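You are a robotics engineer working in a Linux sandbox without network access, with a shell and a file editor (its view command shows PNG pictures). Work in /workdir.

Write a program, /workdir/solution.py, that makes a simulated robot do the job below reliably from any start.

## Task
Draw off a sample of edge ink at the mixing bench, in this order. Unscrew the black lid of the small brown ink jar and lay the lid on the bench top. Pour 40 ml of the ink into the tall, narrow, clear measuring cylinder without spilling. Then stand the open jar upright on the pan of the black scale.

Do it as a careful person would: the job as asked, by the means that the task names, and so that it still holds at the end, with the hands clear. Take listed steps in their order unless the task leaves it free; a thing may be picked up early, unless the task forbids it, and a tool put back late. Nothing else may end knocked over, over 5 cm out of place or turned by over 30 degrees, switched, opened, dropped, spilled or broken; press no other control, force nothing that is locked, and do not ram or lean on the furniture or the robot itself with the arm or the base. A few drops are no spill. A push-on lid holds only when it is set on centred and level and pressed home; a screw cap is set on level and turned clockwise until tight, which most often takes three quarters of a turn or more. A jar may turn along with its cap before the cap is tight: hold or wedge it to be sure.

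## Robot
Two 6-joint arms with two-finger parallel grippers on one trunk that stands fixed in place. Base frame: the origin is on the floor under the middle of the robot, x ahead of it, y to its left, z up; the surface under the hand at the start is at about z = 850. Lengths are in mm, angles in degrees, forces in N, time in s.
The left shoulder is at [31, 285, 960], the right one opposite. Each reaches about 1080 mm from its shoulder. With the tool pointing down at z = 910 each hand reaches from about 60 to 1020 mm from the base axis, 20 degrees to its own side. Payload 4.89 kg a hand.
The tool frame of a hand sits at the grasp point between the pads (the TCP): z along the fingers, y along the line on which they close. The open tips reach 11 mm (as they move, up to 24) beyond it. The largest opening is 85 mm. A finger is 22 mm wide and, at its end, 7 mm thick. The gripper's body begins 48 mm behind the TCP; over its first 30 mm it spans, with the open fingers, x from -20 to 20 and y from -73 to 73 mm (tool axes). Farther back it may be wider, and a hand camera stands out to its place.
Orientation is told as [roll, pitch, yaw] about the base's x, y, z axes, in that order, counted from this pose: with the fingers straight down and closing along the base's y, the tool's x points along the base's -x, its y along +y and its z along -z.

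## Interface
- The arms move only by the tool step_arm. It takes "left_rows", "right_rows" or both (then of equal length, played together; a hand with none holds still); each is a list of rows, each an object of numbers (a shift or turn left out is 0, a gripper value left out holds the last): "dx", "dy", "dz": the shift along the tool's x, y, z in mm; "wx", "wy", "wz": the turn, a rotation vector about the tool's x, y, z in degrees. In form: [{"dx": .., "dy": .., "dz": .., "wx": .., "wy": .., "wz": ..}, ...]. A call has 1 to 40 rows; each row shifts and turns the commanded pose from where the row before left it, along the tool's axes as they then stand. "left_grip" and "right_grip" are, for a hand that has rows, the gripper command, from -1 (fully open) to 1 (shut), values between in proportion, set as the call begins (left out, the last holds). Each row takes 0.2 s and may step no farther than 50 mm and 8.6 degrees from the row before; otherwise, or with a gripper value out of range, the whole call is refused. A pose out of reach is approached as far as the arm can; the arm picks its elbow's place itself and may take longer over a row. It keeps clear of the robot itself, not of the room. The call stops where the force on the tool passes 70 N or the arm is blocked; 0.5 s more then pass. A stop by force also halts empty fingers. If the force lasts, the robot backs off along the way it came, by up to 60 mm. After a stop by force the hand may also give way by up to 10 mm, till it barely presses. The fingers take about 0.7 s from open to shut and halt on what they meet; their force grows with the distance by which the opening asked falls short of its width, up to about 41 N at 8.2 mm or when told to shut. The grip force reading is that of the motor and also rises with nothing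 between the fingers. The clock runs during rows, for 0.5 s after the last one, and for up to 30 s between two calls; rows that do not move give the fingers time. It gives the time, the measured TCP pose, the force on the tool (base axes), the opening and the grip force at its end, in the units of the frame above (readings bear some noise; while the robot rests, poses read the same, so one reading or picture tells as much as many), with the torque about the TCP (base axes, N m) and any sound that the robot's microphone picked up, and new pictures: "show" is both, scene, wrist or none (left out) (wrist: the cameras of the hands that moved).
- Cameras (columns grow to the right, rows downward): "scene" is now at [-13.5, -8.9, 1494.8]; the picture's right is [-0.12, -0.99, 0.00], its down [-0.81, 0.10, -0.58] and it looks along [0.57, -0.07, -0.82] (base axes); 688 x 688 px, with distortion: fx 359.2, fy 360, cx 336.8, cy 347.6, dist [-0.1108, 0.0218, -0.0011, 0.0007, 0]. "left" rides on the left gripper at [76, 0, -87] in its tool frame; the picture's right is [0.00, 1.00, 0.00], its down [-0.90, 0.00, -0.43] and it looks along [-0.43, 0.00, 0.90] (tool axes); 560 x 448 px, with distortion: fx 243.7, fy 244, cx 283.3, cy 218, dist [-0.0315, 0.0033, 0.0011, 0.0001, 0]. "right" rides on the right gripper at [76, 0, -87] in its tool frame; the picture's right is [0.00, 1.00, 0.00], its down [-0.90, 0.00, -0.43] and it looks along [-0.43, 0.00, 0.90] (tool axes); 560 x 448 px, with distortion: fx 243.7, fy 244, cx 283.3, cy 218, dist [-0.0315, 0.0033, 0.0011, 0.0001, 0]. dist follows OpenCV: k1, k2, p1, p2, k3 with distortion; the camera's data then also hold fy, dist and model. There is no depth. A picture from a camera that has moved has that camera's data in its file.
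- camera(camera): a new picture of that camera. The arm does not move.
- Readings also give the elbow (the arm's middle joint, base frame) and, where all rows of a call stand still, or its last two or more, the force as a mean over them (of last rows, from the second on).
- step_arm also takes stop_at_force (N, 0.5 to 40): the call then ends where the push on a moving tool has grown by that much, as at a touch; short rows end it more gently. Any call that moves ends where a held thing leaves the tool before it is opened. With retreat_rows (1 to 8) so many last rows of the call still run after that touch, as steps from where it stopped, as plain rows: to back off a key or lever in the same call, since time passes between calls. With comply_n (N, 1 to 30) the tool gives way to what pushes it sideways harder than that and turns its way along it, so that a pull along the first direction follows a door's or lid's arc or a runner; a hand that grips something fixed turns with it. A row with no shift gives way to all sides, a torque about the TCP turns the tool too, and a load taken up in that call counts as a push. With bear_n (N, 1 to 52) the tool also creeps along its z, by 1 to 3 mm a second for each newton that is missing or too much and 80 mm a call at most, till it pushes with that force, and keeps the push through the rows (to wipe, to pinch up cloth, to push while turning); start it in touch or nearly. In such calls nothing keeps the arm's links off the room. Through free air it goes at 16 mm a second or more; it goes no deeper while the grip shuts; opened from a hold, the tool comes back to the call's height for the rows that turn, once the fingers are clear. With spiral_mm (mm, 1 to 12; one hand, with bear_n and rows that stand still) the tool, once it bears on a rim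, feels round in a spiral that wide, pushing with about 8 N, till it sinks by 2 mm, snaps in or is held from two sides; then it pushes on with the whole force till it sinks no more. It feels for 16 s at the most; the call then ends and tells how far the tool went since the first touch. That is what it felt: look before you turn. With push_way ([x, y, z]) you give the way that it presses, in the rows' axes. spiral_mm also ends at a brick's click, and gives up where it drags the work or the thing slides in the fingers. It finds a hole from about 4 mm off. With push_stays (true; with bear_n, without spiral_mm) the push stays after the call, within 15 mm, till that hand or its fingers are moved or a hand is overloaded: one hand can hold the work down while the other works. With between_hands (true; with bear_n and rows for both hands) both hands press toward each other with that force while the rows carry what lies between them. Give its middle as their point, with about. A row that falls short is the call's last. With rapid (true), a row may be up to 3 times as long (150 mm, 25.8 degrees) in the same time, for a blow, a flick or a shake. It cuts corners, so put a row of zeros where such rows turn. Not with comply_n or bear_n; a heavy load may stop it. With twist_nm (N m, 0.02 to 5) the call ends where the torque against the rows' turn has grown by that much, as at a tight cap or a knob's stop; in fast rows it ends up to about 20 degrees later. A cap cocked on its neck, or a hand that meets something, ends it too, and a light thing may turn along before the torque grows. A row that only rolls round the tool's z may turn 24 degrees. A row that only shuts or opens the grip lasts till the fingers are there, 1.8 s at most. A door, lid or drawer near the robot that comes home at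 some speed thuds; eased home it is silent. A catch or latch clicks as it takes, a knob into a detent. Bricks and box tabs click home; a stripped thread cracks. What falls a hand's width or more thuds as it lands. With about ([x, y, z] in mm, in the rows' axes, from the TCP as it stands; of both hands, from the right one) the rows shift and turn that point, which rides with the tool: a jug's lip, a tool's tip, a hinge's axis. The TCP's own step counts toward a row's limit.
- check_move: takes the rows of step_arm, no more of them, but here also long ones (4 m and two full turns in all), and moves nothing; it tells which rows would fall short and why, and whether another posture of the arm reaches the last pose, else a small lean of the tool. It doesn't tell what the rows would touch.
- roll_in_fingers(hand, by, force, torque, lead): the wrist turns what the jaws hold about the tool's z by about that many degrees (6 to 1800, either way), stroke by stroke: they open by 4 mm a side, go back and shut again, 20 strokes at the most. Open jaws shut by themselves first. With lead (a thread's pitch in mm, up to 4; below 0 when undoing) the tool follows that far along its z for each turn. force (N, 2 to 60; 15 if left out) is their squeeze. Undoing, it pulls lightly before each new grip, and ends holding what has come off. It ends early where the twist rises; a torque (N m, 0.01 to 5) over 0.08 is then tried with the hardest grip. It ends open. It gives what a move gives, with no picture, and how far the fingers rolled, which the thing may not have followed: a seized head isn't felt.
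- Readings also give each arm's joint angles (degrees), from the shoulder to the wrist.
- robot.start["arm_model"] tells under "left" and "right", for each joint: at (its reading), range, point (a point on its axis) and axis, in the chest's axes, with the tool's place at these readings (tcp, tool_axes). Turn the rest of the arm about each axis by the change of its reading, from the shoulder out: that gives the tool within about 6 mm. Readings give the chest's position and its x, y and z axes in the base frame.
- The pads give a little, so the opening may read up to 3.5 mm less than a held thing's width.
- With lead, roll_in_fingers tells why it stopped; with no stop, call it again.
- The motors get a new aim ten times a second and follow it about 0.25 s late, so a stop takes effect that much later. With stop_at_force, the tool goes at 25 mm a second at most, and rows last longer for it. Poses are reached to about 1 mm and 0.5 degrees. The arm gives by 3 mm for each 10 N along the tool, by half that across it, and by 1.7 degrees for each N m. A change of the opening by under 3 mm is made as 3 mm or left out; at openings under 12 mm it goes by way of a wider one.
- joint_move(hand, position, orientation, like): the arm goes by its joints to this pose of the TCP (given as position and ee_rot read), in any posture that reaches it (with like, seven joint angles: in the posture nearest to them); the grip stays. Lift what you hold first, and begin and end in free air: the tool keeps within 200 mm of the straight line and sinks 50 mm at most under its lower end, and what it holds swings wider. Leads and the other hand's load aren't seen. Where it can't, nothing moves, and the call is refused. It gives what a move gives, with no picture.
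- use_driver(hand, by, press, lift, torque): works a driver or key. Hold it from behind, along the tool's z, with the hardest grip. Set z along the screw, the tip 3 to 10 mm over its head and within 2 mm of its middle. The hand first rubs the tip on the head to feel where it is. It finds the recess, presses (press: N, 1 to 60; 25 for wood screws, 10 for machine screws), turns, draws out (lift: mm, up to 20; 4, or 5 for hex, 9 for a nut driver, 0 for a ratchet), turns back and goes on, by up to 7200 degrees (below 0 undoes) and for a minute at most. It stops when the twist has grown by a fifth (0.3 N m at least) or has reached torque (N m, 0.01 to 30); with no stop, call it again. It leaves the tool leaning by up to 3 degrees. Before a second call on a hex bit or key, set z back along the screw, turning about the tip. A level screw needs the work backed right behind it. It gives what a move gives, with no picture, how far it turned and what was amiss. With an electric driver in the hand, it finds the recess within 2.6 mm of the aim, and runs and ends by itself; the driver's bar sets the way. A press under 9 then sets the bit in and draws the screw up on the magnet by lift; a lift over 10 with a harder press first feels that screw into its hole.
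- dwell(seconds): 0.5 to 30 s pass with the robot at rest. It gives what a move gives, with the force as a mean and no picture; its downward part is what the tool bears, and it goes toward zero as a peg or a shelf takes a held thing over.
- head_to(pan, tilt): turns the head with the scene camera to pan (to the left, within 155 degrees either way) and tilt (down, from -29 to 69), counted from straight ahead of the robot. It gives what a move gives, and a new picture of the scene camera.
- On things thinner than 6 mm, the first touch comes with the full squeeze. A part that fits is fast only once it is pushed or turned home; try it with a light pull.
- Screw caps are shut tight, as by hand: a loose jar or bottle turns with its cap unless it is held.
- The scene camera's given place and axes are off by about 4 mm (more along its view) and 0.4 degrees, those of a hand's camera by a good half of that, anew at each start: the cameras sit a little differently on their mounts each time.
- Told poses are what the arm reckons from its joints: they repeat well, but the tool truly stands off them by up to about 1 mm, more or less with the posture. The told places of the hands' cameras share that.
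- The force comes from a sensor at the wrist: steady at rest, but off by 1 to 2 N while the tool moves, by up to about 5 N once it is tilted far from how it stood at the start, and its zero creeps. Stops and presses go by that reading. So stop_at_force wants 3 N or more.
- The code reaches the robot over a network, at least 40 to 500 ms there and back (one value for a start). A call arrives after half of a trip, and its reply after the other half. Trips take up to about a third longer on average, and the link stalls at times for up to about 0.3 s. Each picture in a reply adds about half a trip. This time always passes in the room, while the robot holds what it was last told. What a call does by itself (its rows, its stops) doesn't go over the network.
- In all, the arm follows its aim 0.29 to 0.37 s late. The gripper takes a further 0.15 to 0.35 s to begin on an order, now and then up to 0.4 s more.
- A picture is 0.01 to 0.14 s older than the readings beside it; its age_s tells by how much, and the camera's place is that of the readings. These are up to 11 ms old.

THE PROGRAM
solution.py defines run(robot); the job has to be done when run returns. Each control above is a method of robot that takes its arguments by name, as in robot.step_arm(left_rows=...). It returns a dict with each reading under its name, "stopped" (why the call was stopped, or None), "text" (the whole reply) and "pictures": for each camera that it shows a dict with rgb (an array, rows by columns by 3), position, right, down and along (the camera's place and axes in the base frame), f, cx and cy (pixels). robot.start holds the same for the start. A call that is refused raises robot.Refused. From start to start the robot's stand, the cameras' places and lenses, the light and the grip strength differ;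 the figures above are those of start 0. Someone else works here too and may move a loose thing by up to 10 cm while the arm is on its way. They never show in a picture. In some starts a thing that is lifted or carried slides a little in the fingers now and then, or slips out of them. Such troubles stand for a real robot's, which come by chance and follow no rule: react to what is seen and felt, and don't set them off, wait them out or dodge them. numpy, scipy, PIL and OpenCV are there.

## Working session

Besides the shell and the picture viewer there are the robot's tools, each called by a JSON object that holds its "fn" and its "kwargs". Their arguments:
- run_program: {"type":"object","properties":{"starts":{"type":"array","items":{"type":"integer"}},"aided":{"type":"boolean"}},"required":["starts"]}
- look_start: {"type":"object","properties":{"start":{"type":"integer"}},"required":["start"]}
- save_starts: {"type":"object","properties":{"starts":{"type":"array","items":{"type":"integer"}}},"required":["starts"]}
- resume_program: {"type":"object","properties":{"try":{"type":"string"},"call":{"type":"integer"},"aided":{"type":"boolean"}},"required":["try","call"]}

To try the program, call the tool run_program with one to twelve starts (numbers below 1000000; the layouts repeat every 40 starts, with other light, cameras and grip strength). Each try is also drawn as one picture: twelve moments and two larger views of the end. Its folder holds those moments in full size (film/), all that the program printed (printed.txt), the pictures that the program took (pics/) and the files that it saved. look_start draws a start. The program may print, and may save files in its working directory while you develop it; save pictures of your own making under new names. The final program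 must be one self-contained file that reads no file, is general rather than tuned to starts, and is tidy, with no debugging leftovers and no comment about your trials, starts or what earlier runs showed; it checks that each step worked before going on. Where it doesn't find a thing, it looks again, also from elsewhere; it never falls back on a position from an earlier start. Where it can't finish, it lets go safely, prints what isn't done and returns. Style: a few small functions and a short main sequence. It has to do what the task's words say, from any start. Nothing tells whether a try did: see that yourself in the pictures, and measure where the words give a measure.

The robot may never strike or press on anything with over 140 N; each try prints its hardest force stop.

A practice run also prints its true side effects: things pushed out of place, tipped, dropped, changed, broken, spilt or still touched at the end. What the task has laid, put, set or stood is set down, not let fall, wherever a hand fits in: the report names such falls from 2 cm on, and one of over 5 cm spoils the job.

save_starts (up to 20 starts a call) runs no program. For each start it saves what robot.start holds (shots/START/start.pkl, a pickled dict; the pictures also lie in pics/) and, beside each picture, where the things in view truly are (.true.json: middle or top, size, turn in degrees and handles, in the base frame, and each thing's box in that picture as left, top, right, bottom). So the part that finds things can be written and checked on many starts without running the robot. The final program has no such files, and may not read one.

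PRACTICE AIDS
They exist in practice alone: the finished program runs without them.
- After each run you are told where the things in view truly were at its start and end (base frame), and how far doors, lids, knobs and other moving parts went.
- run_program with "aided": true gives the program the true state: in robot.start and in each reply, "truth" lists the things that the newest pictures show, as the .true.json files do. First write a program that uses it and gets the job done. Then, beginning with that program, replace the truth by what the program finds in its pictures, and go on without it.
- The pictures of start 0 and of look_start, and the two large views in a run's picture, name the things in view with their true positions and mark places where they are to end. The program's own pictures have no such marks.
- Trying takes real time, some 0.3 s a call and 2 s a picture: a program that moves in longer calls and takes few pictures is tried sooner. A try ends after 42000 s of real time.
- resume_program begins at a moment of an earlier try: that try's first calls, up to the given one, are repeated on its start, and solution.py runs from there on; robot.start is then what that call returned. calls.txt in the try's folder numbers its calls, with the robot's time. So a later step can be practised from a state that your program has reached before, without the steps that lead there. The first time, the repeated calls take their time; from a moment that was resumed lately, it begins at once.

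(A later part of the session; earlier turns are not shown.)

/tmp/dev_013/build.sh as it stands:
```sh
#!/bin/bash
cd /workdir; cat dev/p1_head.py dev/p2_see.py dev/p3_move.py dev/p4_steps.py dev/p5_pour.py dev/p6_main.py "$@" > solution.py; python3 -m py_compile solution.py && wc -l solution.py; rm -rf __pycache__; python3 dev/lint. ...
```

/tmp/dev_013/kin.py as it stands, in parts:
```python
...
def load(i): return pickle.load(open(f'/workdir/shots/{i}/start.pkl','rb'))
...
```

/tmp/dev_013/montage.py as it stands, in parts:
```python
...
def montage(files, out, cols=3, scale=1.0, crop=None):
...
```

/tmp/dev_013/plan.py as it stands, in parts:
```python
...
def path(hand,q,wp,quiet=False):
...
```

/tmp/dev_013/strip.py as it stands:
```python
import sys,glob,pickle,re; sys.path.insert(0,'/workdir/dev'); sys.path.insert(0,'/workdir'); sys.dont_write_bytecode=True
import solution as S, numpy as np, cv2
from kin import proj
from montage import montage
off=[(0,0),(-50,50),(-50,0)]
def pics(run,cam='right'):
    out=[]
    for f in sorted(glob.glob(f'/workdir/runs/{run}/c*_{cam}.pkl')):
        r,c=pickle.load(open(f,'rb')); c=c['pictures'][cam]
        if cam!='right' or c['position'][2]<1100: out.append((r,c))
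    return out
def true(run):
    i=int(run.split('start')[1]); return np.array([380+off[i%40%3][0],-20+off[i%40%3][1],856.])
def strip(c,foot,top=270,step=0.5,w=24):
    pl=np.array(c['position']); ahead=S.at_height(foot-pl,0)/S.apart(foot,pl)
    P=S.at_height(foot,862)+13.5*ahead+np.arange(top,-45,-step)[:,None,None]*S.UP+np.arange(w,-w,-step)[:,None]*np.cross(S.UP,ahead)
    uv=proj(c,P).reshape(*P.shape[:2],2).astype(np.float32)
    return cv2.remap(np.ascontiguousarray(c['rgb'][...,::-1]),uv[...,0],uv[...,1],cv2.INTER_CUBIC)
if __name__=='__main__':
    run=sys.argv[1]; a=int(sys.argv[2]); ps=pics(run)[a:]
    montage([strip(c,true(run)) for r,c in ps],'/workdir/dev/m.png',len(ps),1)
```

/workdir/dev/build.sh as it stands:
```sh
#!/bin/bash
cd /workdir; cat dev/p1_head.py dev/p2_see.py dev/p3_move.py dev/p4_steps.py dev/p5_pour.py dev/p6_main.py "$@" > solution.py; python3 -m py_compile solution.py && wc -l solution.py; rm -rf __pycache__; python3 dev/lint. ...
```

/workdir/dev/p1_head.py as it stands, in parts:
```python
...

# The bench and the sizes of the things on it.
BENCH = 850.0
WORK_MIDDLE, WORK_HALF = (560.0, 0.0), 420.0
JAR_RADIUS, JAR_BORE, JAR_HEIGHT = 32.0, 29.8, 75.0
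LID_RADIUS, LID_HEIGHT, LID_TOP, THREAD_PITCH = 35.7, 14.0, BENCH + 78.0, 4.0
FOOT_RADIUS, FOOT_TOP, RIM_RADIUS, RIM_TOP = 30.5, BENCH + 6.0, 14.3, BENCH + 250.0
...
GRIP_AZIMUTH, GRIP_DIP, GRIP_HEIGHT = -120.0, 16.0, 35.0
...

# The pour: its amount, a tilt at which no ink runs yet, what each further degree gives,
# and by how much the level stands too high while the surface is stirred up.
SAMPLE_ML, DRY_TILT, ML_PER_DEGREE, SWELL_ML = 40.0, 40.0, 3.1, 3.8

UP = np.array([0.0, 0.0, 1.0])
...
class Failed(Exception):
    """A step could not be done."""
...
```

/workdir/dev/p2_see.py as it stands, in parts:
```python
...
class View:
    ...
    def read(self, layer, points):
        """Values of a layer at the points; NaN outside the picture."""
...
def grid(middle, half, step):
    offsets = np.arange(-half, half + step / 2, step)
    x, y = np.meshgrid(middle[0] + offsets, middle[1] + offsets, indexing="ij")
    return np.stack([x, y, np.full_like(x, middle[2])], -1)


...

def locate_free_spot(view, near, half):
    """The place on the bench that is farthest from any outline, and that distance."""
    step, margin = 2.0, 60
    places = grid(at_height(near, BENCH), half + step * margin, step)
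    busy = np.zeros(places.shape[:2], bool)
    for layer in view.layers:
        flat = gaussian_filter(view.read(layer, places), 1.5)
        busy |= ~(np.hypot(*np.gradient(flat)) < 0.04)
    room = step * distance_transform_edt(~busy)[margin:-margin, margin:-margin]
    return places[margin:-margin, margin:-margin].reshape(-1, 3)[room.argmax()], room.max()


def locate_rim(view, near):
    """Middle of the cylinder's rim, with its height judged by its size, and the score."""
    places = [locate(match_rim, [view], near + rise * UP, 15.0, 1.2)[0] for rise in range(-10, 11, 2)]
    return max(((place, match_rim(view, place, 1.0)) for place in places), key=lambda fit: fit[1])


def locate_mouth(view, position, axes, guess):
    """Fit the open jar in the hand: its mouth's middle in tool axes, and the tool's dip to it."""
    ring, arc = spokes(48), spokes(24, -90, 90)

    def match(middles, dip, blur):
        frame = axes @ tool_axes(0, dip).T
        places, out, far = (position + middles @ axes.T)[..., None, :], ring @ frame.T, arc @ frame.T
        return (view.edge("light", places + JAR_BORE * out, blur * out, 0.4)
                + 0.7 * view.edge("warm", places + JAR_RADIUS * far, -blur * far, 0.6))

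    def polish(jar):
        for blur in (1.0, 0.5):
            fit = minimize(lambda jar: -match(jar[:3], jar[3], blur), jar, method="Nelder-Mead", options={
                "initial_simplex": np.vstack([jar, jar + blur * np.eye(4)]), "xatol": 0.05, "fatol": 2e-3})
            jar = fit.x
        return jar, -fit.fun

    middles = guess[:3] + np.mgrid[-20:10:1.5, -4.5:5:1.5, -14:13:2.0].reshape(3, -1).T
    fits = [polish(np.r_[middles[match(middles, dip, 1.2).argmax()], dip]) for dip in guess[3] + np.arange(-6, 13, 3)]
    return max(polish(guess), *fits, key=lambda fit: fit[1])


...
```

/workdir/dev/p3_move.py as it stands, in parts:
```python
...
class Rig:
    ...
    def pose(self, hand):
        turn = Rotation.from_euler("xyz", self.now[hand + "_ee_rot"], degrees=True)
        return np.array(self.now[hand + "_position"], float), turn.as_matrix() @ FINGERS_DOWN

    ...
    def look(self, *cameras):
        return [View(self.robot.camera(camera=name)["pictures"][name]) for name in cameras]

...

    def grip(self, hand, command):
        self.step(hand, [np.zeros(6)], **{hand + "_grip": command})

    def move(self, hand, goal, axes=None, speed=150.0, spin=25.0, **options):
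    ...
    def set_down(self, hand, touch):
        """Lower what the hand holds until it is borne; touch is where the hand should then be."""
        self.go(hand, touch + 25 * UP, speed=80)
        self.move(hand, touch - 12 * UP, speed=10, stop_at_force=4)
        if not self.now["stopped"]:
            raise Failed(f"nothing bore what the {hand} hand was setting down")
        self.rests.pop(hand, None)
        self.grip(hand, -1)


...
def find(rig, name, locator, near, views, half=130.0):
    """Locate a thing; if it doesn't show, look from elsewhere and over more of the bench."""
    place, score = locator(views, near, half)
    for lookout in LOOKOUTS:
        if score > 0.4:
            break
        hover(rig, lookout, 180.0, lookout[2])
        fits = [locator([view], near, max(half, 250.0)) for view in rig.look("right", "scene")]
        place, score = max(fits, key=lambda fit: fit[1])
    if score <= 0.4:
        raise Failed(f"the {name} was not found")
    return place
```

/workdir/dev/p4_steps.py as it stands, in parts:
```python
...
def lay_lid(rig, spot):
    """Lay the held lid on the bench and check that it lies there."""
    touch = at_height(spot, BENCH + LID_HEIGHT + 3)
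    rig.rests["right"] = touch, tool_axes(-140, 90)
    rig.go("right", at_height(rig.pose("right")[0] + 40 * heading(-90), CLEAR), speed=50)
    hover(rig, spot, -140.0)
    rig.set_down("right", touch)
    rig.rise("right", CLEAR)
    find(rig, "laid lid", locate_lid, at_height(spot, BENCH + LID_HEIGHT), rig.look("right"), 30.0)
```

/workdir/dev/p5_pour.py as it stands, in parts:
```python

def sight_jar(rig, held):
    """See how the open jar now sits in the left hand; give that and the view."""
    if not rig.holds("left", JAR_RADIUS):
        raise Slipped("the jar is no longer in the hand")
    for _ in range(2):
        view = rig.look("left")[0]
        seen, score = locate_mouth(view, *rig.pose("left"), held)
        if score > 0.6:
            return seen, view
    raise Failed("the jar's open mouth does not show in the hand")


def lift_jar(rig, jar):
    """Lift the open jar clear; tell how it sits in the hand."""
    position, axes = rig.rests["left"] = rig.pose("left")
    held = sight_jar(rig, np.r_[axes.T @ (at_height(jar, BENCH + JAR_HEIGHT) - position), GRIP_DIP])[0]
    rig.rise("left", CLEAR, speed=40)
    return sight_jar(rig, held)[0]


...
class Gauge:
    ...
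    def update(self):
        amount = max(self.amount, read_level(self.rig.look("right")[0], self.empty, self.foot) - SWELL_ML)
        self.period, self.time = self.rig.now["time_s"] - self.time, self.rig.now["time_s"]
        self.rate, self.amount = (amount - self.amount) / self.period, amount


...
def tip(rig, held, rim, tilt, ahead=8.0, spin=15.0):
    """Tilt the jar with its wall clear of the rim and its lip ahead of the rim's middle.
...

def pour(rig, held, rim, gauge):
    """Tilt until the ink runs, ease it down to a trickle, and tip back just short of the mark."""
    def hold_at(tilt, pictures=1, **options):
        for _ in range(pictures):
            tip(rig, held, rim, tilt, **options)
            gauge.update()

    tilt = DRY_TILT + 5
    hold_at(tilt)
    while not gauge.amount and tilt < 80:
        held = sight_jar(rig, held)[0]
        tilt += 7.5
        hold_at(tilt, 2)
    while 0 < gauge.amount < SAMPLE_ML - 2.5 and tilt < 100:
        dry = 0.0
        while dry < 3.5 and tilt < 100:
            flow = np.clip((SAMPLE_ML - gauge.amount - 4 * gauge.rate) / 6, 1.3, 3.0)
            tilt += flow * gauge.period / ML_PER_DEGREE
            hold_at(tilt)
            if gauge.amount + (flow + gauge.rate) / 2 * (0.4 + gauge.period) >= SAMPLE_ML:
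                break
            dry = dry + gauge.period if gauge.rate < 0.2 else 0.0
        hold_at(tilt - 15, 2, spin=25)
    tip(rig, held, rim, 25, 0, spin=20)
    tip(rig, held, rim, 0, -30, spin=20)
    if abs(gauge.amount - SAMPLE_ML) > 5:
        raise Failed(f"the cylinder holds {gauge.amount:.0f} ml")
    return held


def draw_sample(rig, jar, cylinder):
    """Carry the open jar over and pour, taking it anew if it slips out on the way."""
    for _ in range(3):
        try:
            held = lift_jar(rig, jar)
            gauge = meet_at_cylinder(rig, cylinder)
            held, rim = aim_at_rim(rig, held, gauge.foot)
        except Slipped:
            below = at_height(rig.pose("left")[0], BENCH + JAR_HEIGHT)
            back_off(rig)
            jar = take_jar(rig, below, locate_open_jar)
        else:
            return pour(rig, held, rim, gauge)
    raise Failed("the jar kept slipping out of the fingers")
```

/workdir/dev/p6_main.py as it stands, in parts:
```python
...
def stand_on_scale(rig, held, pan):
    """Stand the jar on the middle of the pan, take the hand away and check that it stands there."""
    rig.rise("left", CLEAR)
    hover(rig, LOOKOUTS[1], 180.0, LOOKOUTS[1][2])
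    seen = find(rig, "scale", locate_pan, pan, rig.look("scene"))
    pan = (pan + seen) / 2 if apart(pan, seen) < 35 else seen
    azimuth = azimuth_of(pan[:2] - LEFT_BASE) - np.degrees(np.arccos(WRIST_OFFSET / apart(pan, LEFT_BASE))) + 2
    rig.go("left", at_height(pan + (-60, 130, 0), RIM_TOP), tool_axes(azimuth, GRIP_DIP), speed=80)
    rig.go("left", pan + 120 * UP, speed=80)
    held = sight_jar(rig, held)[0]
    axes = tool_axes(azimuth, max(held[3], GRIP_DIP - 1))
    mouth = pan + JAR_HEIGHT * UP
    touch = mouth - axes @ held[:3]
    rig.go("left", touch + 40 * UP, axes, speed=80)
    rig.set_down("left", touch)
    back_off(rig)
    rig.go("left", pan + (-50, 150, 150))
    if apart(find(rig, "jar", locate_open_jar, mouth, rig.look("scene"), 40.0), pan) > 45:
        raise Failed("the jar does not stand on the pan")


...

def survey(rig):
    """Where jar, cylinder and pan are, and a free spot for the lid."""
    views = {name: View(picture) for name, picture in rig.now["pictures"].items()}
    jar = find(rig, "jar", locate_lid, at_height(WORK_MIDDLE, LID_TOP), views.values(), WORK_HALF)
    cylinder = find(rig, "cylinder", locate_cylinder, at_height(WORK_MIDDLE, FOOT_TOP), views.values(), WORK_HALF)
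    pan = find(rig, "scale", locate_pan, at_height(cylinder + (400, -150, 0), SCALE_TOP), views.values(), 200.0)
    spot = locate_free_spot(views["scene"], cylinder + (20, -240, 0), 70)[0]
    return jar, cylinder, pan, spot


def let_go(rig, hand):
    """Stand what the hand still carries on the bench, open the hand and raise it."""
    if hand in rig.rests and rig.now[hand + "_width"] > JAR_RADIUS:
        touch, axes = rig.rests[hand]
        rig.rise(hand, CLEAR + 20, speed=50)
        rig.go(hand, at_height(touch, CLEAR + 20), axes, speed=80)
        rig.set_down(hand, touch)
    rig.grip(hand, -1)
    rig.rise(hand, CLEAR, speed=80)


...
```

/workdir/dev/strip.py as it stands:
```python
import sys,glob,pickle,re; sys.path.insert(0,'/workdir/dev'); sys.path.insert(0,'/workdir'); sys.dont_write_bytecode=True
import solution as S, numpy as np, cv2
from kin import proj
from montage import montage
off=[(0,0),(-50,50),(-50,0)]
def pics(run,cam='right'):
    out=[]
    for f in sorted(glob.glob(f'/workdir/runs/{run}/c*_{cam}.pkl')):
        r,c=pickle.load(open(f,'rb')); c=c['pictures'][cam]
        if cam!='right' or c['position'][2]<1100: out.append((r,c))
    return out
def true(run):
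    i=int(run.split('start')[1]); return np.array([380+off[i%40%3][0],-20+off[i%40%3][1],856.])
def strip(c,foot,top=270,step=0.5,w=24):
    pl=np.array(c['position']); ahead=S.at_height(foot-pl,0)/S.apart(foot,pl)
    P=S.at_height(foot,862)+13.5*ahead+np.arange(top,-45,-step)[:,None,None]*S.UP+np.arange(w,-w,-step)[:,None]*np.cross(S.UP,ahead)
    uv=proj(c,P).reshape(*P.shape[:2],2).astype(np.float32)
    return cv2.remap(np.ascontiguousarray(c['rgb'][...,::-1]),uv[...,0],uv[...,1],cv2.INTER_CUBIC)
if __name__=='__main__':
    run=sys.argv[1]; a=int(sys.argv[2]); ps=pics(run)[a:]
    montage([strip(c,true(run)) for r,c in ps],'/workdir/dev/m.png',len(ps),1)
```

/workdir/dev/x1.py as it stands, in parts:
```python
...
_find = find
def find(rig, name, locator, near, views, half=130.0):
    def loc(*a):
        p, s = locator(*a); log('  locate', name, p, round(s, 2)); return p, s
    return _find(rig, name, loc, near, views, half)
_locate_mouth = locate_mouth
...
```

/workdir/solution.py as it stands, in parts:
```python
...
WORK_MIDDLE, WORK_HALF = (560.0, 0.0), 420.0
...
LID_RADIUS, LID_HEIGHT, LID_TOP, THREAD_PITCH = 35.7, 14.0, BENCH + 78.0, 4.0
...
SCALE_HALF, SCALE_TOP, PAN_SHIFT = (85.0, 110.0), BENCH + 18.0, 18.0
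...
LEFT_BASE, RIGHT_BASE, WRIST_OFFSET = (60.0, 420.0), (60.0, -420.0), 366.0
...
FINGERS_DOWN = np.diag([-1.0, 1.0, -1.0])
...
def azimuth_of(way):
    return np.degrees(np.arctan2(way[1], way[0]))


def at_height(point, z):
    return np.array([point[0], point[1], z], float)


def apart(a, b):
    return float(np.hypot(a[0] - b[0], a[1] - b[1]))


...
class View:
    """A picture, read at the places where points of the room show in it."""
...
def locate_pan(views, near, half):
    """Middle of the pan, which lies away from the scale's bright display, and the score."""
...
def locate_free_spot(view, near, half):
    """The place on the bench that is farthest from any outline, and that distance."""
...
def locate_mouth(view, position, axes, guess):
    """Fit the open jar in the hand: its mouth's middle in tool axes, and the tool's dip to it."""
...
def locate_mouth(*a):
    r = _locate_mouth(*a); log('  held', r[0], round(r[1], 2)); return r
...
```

```bash
cd /workdir; dev/build.sh; cat > dev/t14.py <<'E'
import sys,time,json,glob; sys.path.insert(0,'/workdir/dev')
from strip import *
from solution import *
np.set_printoptions(precision=0, suppress=True, linewidth=220)
for i in sorted(int(p.split('/')[-1]) for p in glob.glob('/workdir/shots/*')):
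    st=pickle.load(open(f'/workdir/shots/{i}/start.pkl','rb')); T={}
    for f in glob.glob(f'/workdir/shots/{i}/pics/*.true.json'):
        for t in json.load(open(f))['things']: T[t['name']]=np.array(t.get('centre',t.get('top')))
    cyl=T['measuring cylinder']; pan=cyl+(410,-148,0)
    views={k:View(p) for k,p in st['pictures'].items()}
    t=time.time(); p,s=locate_pan(views.values(),at_height(WORK_MIDDLE,SCALE_TOP),WORK_HALF); t=time.time()-t
    out=[]
    for mid,half in (((350,-250,0),90),((330,-250,0),70)):
        q,room=locate_free_spot(views['scene'],mid,half)
        out.append(f"{(q-cyl)[:2]} room {room:.0f} clear {min(apart(q,cyl+o)-r for o,r in (((0,0,0),33),((170,-130,0),40),((70,-380,0),45))):.0f} edge {q[0]-(cyl[0]-130):.0f}")
    print(i,(p-pan)[:2],round(s,2),round(t,1),'|',' | '.join(out))
E
python3 dev/t14.py
```

```text
592 solution.py
unused: []
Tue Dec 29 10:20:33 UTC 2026
0 [-8.  4.] 0.51 4.2 | [ -30. -294.] room 87 clear 87 edge 100 | [ -30. -294.] room 87 clear 87 edge 100
1 [-4.  1.] 0.52 4.0 | [  98. -242.] room 93 clear 93 edge 228 | [ -30. -300.] room 88 clear 83 edge 100
2 [ 0. -2.] 0.62 4.3 | [  92. -248.] room 95 clear 89 edge 222 | [ -38. -300.] room 84 clear 89 edge 92
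3 [-4.  4.] 0.58 4.2 | [ -28. -298.] room 86 clear 83 edge 102 | [ -28. -298.] room 86 clear 83 edge 102
4 [-8.  5.] 0.46 4.0 | [ 100. -238.] room 95 clear 89 edge 230 | [ -30. -296.] room 90 clear 86 edge 100
5 [-5.  0.] 0.56 3.8 | [  90. -236.] room 93 clear 93 edge 220 | [ -36. -296.] room 85 clear 90 edge 94
6 [-15.   5.] 0.53 4.0 | [ -36. -304.] room 88 clear 85 edge 94 | [ -36. -300.] room 86 clear 88 edge 94
7 [-4.  0.] 0.68 4.1 | [  92. -244.] room 93 clear 93 edge 222 | [ -34. -300.] room 88 clear 86 edge 96
8 [-2. -0.] 0.5 4.3 | [ 100. -244.] room 95 clear 94 edge 230 | [ -32. -300.] room 84 clear 85 edge 98
9 [-9. -1.] 0.6 4.1 | [ -34. -306.] room 87 clear 83 edge 96 | [ -38. -300.] room 83 clear 89 edge 92
10 [-8.  3.] 0.62 4.2 | [  88. -240.] room 93 clear 96 edge 218 | [ -40. -296.] room 88 clear 93 edge 90
11 [-1.  0.] 0.58 4.1 | [  98. -238.] room 94 clear 90 edge 228 | [ -28. -296.] room 88 clear 84 edge 102
12 [-4. -4.] 0.56 4.1 | [ -36. -306.] room 87 clear 84 edge 94 | [ -40. -300.] room 82 clear 91 edge 90
13 [-3. -4.] 0.59 4.1 | [  84. -250.] room 94 clear 86 edge 214 | [ -44. -310.] room 87 clear 89 edge 86
14 [-4.  2.] 0.59 4.1 | [ 100. -242.] room 95 clear 92 edge 230 | [ -28. -300.] room 86 clear 82 edge 102
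15 [-12.   4.] 0.5 4.1 | [ -46. -296.] room 86 clear 98 edge 84 | [ -46. -296.] room 86 clear 98 edge 84
16 [-10.   3.] 0.66 4.7 | [  88. -238.] room 94 clear 96 edge 218 | [ -38. -300.] room 86 clear 89 edge 92
17 [-3.  0.] 0.54 4.4 | [  94. -244.] room 94 clear 93 edge 224 | [ -36. -300.] room 84 clear 88 edge 94
18 [-8.  3.] 0.6 4.7 | [ -36. -302.] room 88 clear 87 edge 94 | [ -34. -300.] room 88 clear 86 edge 96
19 [-8.  0.] 0.54 4.7 | [  90. -238.] room 93 clear 94 edge 220 | [ -36. -294.] room 86 clear 91 edge 94
```

```bash
cd /workdir; cat > dev/t15.py <<'E'
import sys; sys.path.insert(0,'/workdir/dev')
from rep import *
from solution import *
np.set_printoptions(precision=0, suppress=True, linewidth=220)
ims=[]
for run in [f'014_start{s}' for s in range(13,24)]+[f'015_start{s}' for s in (13,17,21)]:
    r,c=pics(run,'left')[-1]; p=np.array(r['left_position']); A=Rotation.from_euler('xyz',r['left_ee_rot'],degrees=True).as_matrix()@FINGERS_DOWN
    mouth=at_height(p+(50,-150,0),943); dip=np.degrees(np.arcsin(-A[2,2]))
    h,s=locate_mouth(View(c),p,A,np.r_[A.T@(mouth-p),dip])
    h2,s2=locate_mouth(View(c),p,A,np.r_[A.T@(mouth+(-70,30,0)-p),dip])
    print(run,p+A@h[:3]-mouth,round(h[3]-dip,1),round(s,2),'off-target',round(s2,2))
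    if len(ims)<3: ims.append(c['rgb'][...,::-1])
montage(ims,'/workdir/dev/m.png',3,.8)
E
python3 dev/t15.py
```

```text
014_start13 [ 2. -5. -5.] -0.8 0.63 off-target 0.1
014_start14 [ 2. -3. -1.] -0.9 0.73 off-target 0.13
014_start15 [ 1. -3. -5.] -0.2 0.77 off-target 0.1
014_start16 [ 2. -6. -3.] 0.5 0.64 off-target 0.1
014_start17 [ 1. -5.  0.] -0.5 0.77 off-target 0.11
014_start18 [ 2. -6. -8.] -0.1 0.67 off-target 0.1
014_start19 [ 3. -4. -1.] 0.1 0.7 off-target 0.1
014_start20 [ 2. -7. -7.] 0.1 0.63 off-target 0.11
014_start21 [ 1. -6. -7.] -0.5 0.64 off-target 0.11
014_start22 [ 2. -4.  2.] -0.6 0.68 off-target 0.1
014_start23 [ 2. -3. -4.] -0.4 0.71 off-target 0.16
015_start13 [ 2. -4. -5.] -0.8 0.6 off-target 0.1
015_start17 [ 2. -3.  1.] -0.6 0.72 off-target 0.13
015_start21 [ 0. -4. -6.] -1.3 0.62 off-target 0.14
```

View /workdir/dev/m.png

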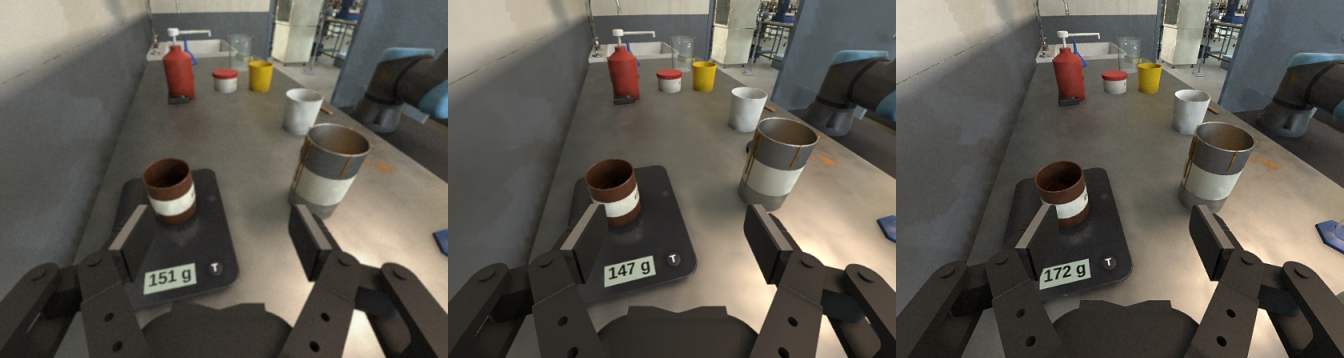

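```bash
cd /workdir; cp -r dev /tmp/dev_015; python3 - <<'E'
def sub(f,a,b):
    s=open(f).read(); assert s.count(a)==1,(f,a,s.count(a)); open(f,'w').write(s.replace(a,b))
f='dev/p1_head.py'
sub(f,'''# The bench and the sizes of the things on it.
BENCH = 850.0
WORK_MIDDLE, WORK_HALF = (560.0, 0.0), 420.0
''','''# The bench, the squares on it (middle, half width) that are searched for the things and
# for room to lay the lid, and the sizes of the things.
BENCH = 850.0
WORK_MIDDLE, WORK_HALF = (560.0, 0.0), 420.0
SPARE_MIDDLE, SPARE_HALF = (420.0, -250.0), 70.0
''')
sub(f,'the level stands too high while','the level reads too high while')
f='dev/p2_see.py'
s=open(f).read(); a=s.index('def locate_free_spot'); b=s.index('def locate_rim')
s=s[:a]+'''def locate_free_spot(views, near, half):
    """The place on the bench that is farthest from any outline, scored 1 for 150 mm of room."""
    step, margin = 2.0, 60
    places = grid(near, half + step * margin, step)
    busy = np.zeros(places.shape[:2], bool)
    for view in views:
        for layer in view.layers:
            flat = gaussian_filter(view.read(layer, places), 1.5)
            busy |= ~(np.hypot(*np.gradient(flat)) < 0.04)
    room = step * distance_transform_edt(~busy)[margin:-margin, margin:-margin]
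    return places[margin:-margin, margin:-margin].reshape(-1, 3)[room.argmax()], room.max() / 150


'''+s[b:]
open(f,'w').write(s)
f='dev/p3_move.py'
sub(f,'views, half=130.0):','views, half=130.0, wider=120.0):')
sub(f,'max(half, 250.0)','half + wider')
f='dev/p4_steps.py'
sub(f,'''rig.look("right"), 30.0)''','''rig.look("right"), 30.0, 0.0)''')
f='dev/p5_pour.py'
sub(f,'''def sight_jar(''','''def seen_from_hand(rig, mouth):
    """The mouth of an upright jar in the left tool's axes, and the tool's dip to that jar."""
    position, axes = rig.pose("left")
    return np.r_[axes.T @ (mouth - position), np.degrees(np.arcsin(-axes[2, 2]))]


def sight_jar(''')
sub(f,'''    position, axes = rig.rests["left"] = rig.pose("left")
    held = sight_jar(rig, np.r_[axes.T @ (at_height(jar, BENCH + JAR_HEIGHT) - position), GRIP_DIP])[0]
''','''    held = sight_jar(rig, seen_from_hand(rig, at_height(jar, BENCH + JAR_HEIGHT)))[0]
    rig.rests["left"] = rig.pose("left")
''')
s=open(f).read(); a=s.index('def pour('); b=s.index('def draw_sample')
s=s[:a]+'''def hold_at(rig, held, rim, gauge, tilt, readings=1, spin=15.0):
    for _ in range(readings):
        tip(rig, held, rim, tilt, spin=spin)
        gauge.update()


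def trickle(rig, held, rim, gauge, tilt):
    """Tilt on, ever more slowly, until the ink under way makes up the sample or the flow stalls."""
    stalled = 0.0
    while stalled < 3.5 and tilt < LAST_TILT:
        flow = np.clip((SAMPLE_ML - gauge.amount - 4 * gauge.rate) / 6, 1.3, 3.0)
        tilt += flow * gauge.period / ML_PER_DEGREE
        hold_at(rig, held, rim, gauge, tilt)
        if gauge.amount + (flow + gauge.rate) / 2 * (0.4 + gauge.period) >= SAMPLE_ML:
            break
        stalled = stalled + gauge.period if gauge.rate < 0.2 else 0.0
    return tilt


def pour(rig, held, rim, gauge):
    """Tilt until the ink runs, then trickle and tip back until the sample is in; end upright."""
    tilt = DRY_TILT + 5
    try:
        hold_at(rig, held, rim, gauge, tilt)
        while not gauge.amount and tilt < 80:
            held = sight_jar(rig, held)[0]
            tilt += 7.5
            hold_at(rig, held, rim, gauge, tilt, 2)
        while 0 < gauge.amount < SAMPLE_ML - 2 and tilt < LAST_TILT:
            tilt = trickle(rig, held, rim, gauge, tilt)
            hold_at(rig, held, rim, gauge, tilt - 15, 2, spin=25)
    finally:
        tip(rig, held, rim, 25, 0, spin=20)
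        tip(rig, held, rim, 0, -30, spin=20)
    if gauge.amount < SAMPLE_ML - 4:
        raise Failed(f"only {gauge.amount:.0f} ml show in the cylinder")
    print(f"{'Too much' if gauge.amount > SAMPLE_ML + 4 else 'Poured'}: {gauge.amount:.1f} ml.")
    return held


'''+s[b:]
open(f,'w').write(s)
sub('dev/p1_head.py','''# The pour: its amount, a tilt at which no ink runs yet, what each further degree gives,
# and by how much the level reads too high while the surface is stirred up.
SAMPLE_ML, DRY_TILT, ML_PER_DEGREE, SWELL_ML = 40.0, 40.0, 3.1, 3.8
''','''# The pour: its amount, what each degree of tilt gives, by how much the level reads too high
# while the surface is stirred up, and tilts at which no ink runs yet and none is left.
SAMPLE_ML, ML_PER_DEGREE, SWELL_ML = 40.0, 3.1, 3.8
DRY_TILT, LAST_TILT = 40.0, 100.0
''')
f='dev/p6_main.py'
sub(f,'''    if apart(find(rig, "jar", locate_open_jar, mouth, rig.look("scene"), 40.0), pan) > 45:
        raise Failed("the jar does not stand on the pan")
''','''    if locate_mouth(rig.look("left")[0], *rig.pose("left"), seen_from_hand(rig, mouth))[1] < 0.4:
        find(rig, "jar on the pan", locate_open_jar, mouth, rig.look("scene"), 36.0, 0.0)
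''')
s=open(f).read(); a=s.index('def survey('); b=s.index('def let_go')
s=s[:a]+'''def survey(rig):
    """Where jar, cylinder and pan are, and a free spot for the lid."""
    views = {name: View(picture) for name, picture in rig.robot.start["pictures"].items()}
    things = (("jar", locate_lid, LID_TOP), ("cylinder", locate_cylinder, FOOT_TOP), ("scale", locate_pan, SCALE_TOP))
    places = [find(rig, name, locator, at_height(WORK_MIDDLE, top), views.values(), WORK_HALF, 0.0)
              for name, locator, top in things]
    spot = find(rig, "free spot", locate_free_spot, at_height(SPARE_MIDDLE, BENCH), [views["scene"]], SPARE_HALF, 0.0)
    return *places, spot


'''+s[b:]
open(f,'w').write(s)
sub('dev/x1.py','def find(rig, name, locator, near, views, half=130.0):','def find(rig, name, locator, near, views, *more):')
sub('dev/x1.py','near, views, half)','near, views, *more)')
E
dev/build.sh; awk 'length>110' solution.py | wc -l; sed -n '/^# -* finding/,$p' solution.py | sed -n '/^def seen_from_hand/,$p' | grep -v '^$' | sed -n '1,22p;108,200p'
```

```text
612 solution.py
unused: []
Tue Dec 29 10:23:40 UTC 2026
7
def seen_from_hand(rig, mouth):
    """The mouth of an upright jar in the left tool's axes, and the tool's dip to that jar."""
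    position, axes = rig.pose("left")
    return np.r_[axes.T @ (mouth - position), np.degrees(np.arcsin(-axes[2, 2]))]
def sight_jar(rig, held):
    """See how the open jar now sits in the left hand; give that and the view."""
    if not rig.holds("left", JAR_RADIUS):
        raise Slipped("the jar is no longer in the hand")
    for _ in range(2):
        view = rig.look("left")[0]
        seen, score = locate_mouth(view, *rig.pose("left"), held)
        if score > 0.6:
            return seen, view
    raise Failed("the jar's open mouth does not show in the hand")
def lift_jar(rig, jar):
    """Lift the open jar clear; tell how it sits in the hand."""
    held = sight_jar(rig, seen_from_hand(rig, at_height(jar, BENCH + JAR_HEIGHT)))[0]
    rig.rests["left"] = rig.pose("left")
    rig.rise("left", CLEAR, speed=40)
    return sight_jar(rig, held)[0]
# ---------------------------------------------------------------- pouring
class Gauge:
            back_off(rig)
            jar = take_jar(rig, below, locate_open_jar)
        else:
            return pour(rig, held, rim, gauge)
    raise Failed("the jar kept slipping out of the fingers")
# ---------------------------------------------------------------- the scale
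def stand_on_scale(rig, held, pan):
    """Stand the jar on the middle of the pan, take the hand away and check that it stands there."""
    rig.rise("left", CLEAR)
    hover(rig, LOOKOUTS[1], 180.0, LOOKOUTS[1][2])
    seen = find(rig, "scale", locate_pan, pan, rig.look("scene"))
    pan = (pan + seen) / 2 if apart(pan, seen) < 35 else seen
    azimuth = azimuth_of(pan[:2] - LEFT_BASE) - np.degrees(np.arccos(WRIST_OFFSET / apart(pan, LEFT_BASE))) + 2
    rig.go("left", at_height(pan + (-60, 130, 0), RIM_TOP), tool_axes(azimuth, GRIP_DIP), speed=80)
    rig.go("left", pan + 120 * UP, speed=80)
    held = sight_jar(rig, held)[0]
    axes = tool_axes(azimuth, max(held[3], GRIP_DIP - 1))
    mouth = pan + JAR_HEIGHT * UP
    touch = mouth - axes @ held[:3]
    rig.go("left", touch + 40 * UP, axes, speed=80)
    rig.set_down("left", touch)
    back_off(rig)
    rig.go("left", pan + (-50, 150, 150))
    if locate_mouth(rig.look("left")[0], *rig.pose("left"), seen_from_hand(rig, mouth))[1] < 0.4:
        find(rig, "jar on the pan", locate_open_jar, mouth, rig.look("scene"), 36.0, 0.0)
# ---------------------------------------------------------------- the job
def survey(rig):
    """Where jar, cylinder and pan are, and a free spot for the lid."""
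    views = {name: View(picture) for name, picture in rig.robot.start["pictures"].items()}
    things = (("jar", locate_lid, LID_TOP), ("cylinder", locate_cylinder, FOOT_TOP), ("scale", locate_pan, SCALE_TOP))
    places = [find(rig, name, locator, at_height(WORK_MIDDLE, top), views.values(), WORK_HALF, 0.0)
              for name, locator, top in things]
    spot = find(rig, "free spot", locate_free_spot, at_height(SPARE_MIDDLE, BENCH), [views["scene"]], SPARE_HALF, 0.0)
    return *places, spot
def let_go(rig, hand):
    """Stand what the hand still carries on the bench, open the hand and raise it."""
    if hand in rig.rests and rig.now[hand + "_width"] > JAR_RADIUS:
        touch, axes = rig.rests[hand]
        rig.rise(hand, CLEAR + 20, speed=50)
        rig.go(hand, at_height(touch, CLEAR + 20), axes, speed=80)
        rig.set_down(hand, touch)
    rig.grip(hand, -1)
    rig.rise(hand, CLEAR, speed=80)
def run(robot):
    rig = Rig(robot)
    to_do = ["lid off and on the bench", "40 ml in the cylinder", "jar on the scale"]
    try:
        jar, cylinder, pan, spot = survey(rig)
        jar = take_jar(rig, jar, locate_lid)
        watch(rig, cylinder)
        cylinder = find(rig, "cylinder", locate_cylinder, cylinder, rig.look("right"))
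        jar = make_room(rig, jar, cylinder)
        unscrew(rig, jar)
        lay_lid(rig, spot)
        to_do.pop(0)
        held = draw_sample(rig, jar, cylinder)
        to_do.pop(0)
        stand_on_scale(rig, held, pan)
    except (Failed, robot.Refused) as trouble:
        print(f"Not done: {'; '.join(to_do)} ({trouble}).")
        for hand in ("right", "left"):
            try:
                let_go(rig, hand)
            except (Failed, robot.Refused) as trouble:
                print(f"The {hand} hand stays where it is ({trouble}).")
```

```bash
cd /workdir; python3 - <<'E'
def sub(f,a,b):
    s=open(f).read(); assert s.count(a)==1,(f,a,s.count(a)); open(f,'w').write(s.replace(a,b))
f='dev/p3_move.py'
sub(f,'''    def grip(self, hand, command):
        self.step(hand, [np.zeros(6)], **{hand + "_grip": command})
''','''    def shut(self, hand):
        self.step(hand, [np.zeros(6)], **{hand + "_grip": 1})

    def open(self, hand):
        self.rests.pop(hand, None)
        self.step(hand, [np.zeros(6)], **{hand + "_grip": -1})
''')
sub(f,'''        self.rests.pop(hand, None)
        self.grip(hand, -1)
''','''        self.open(hand)
''')
sub(f,'"""Lower what the hand holds until it is borne; touch is where the hand should then be."""','"""Lower what the hand holds until it is borne, and let go; touch is where that is expected."""')
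import re
for f in ('dev/p4_steps.py','dev/p6_main.py'):
    s=open(f).read()
    s=re.sub(r'rig\.grip\(("\w+"|hand), 1\)',r'rig.shut(\1)',s); s=re.sub(r'rig\.grip\(("\w+"|hand), -1\)',r'rig.open(\1)',s)
    open(f,'w').write(s)
sub('dev/p2_see.py','''    fits = [polish(np.r_[middles[match(middles, dip, 1.2).argmax()], dip]) for dip in guess[3] + np.arange(-6, 13, 3)]
    return max(polish(guess), *fits, key=lambda fit: fit[1])''','''    seeds = [np.r_[middles[match(middles, dip, 1.2).argmax()], dip] for dip in guess[3] + np.arange(-6, 13, 3)]
    return max(map(polish, [guess, *seeds]), key=lambda fit: fit[1])''')
f='dev/p6_main.py'
sub(f,'''    things = (("jar", locate_lid, LID_TOP), ("cylinder", locate_cylinder, FOOT_TOP), ("scale", locate_pan, SCALE_TOP))
    places = [find(rig, name, locator, at_height(WORK_MIDDLE, top), views.values(), WORK_HALF, 0.0)
              for name, locator, top in things]
    spot = find(rig, "free spot", locate_free_spot, at_height(SPARE_MIDDLE, BENCH), [views["scene"]], SPARE_HALF, 0.0)
    return *places, spot
''','''    everywhere = {"views": list(views.values()), "half": WORK_HALF, "wider": 0.0}
    jar = find(rig, "jar", locate_lid, at_height(WORK_MIDDLE, LID_TOP), **everywhere)
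    cylinder = find(rig, "cylinder", locate_cylinder, at_height(WORK_MIDDLE, FOOT_TOP), **everywhere)
    pan = find(rig, "scale", locate_pan, at_height(WORK_MIDDLE, SCALE_TOP), **everywhere)
    spot = find(rig, "free spot", locate_free_spot, at_height(SPARE_MIDDLE, BENCH),
                [views["scene"]], half=SPARE_HALF, wider=0.0)
    return jar, cylinder, pan, spot
''')
sub(f,'rig.look("scene"), 36.0, 0.0)','rig.look("scene"), half=36.0, wider=0.0)')
sub(f,'''    azimuth = azimuth_of(pan[:2] - LEFT_BASE) - np.degrees(np.arccos(WRIST_OFFSET / apart(pan, LEFT_BASE))) + 2
''','''    square_wrist = np.degrees(np.arccos(WRIST_OFFSET / apart(pan, LEFT_BASE)))
    azimuth = azimuth_of(pan[:2] - LEFT_BASE) - square_wrist + 2
''')
sub('dev/p4_steps.py','''    find(rig, "laid lid", locate_lid, at_height(spot, BENCH + LID_HEIGHT), rig.look("right"), 30.0, 0.0)''','''    top = at_height(spot, BENCH + LID_HEIGHT)
    find(rig, "laid lid", locate_lid, top, rig.look("right"), half=30.0, wider=0.0)''')
sub('dev/p5_pour.py','''def hold_at(rig, held, rim, gauge, tilt, readings=1, spin=15.0):
''','''def hold_at(rig, held, rim, gauge, tilt, readings=1, spin=15.0):
    """Keep the jar at a tilt over the rim for so many readings of the level."""
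''')
sub('dev/x1.py','views, *more):','views, *more, **k):')
sub('dev/x1.py','views, *more)\n','views, *more, **k)\n')
E
dev/build.sh; awk '{print length}' solution.py | sort -n | tail -3; grep -n "\.grip(" solution.py; ls runs/015_start17/pics | head -5;  ls runs/015_start17/pics | wc -l
```

```text
620 solution.py
unused: []
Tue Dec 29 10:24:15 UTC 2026
111
112
113
000_left.json
000_left.png
000_right.json
000_right.png
000_scene.json
84
```

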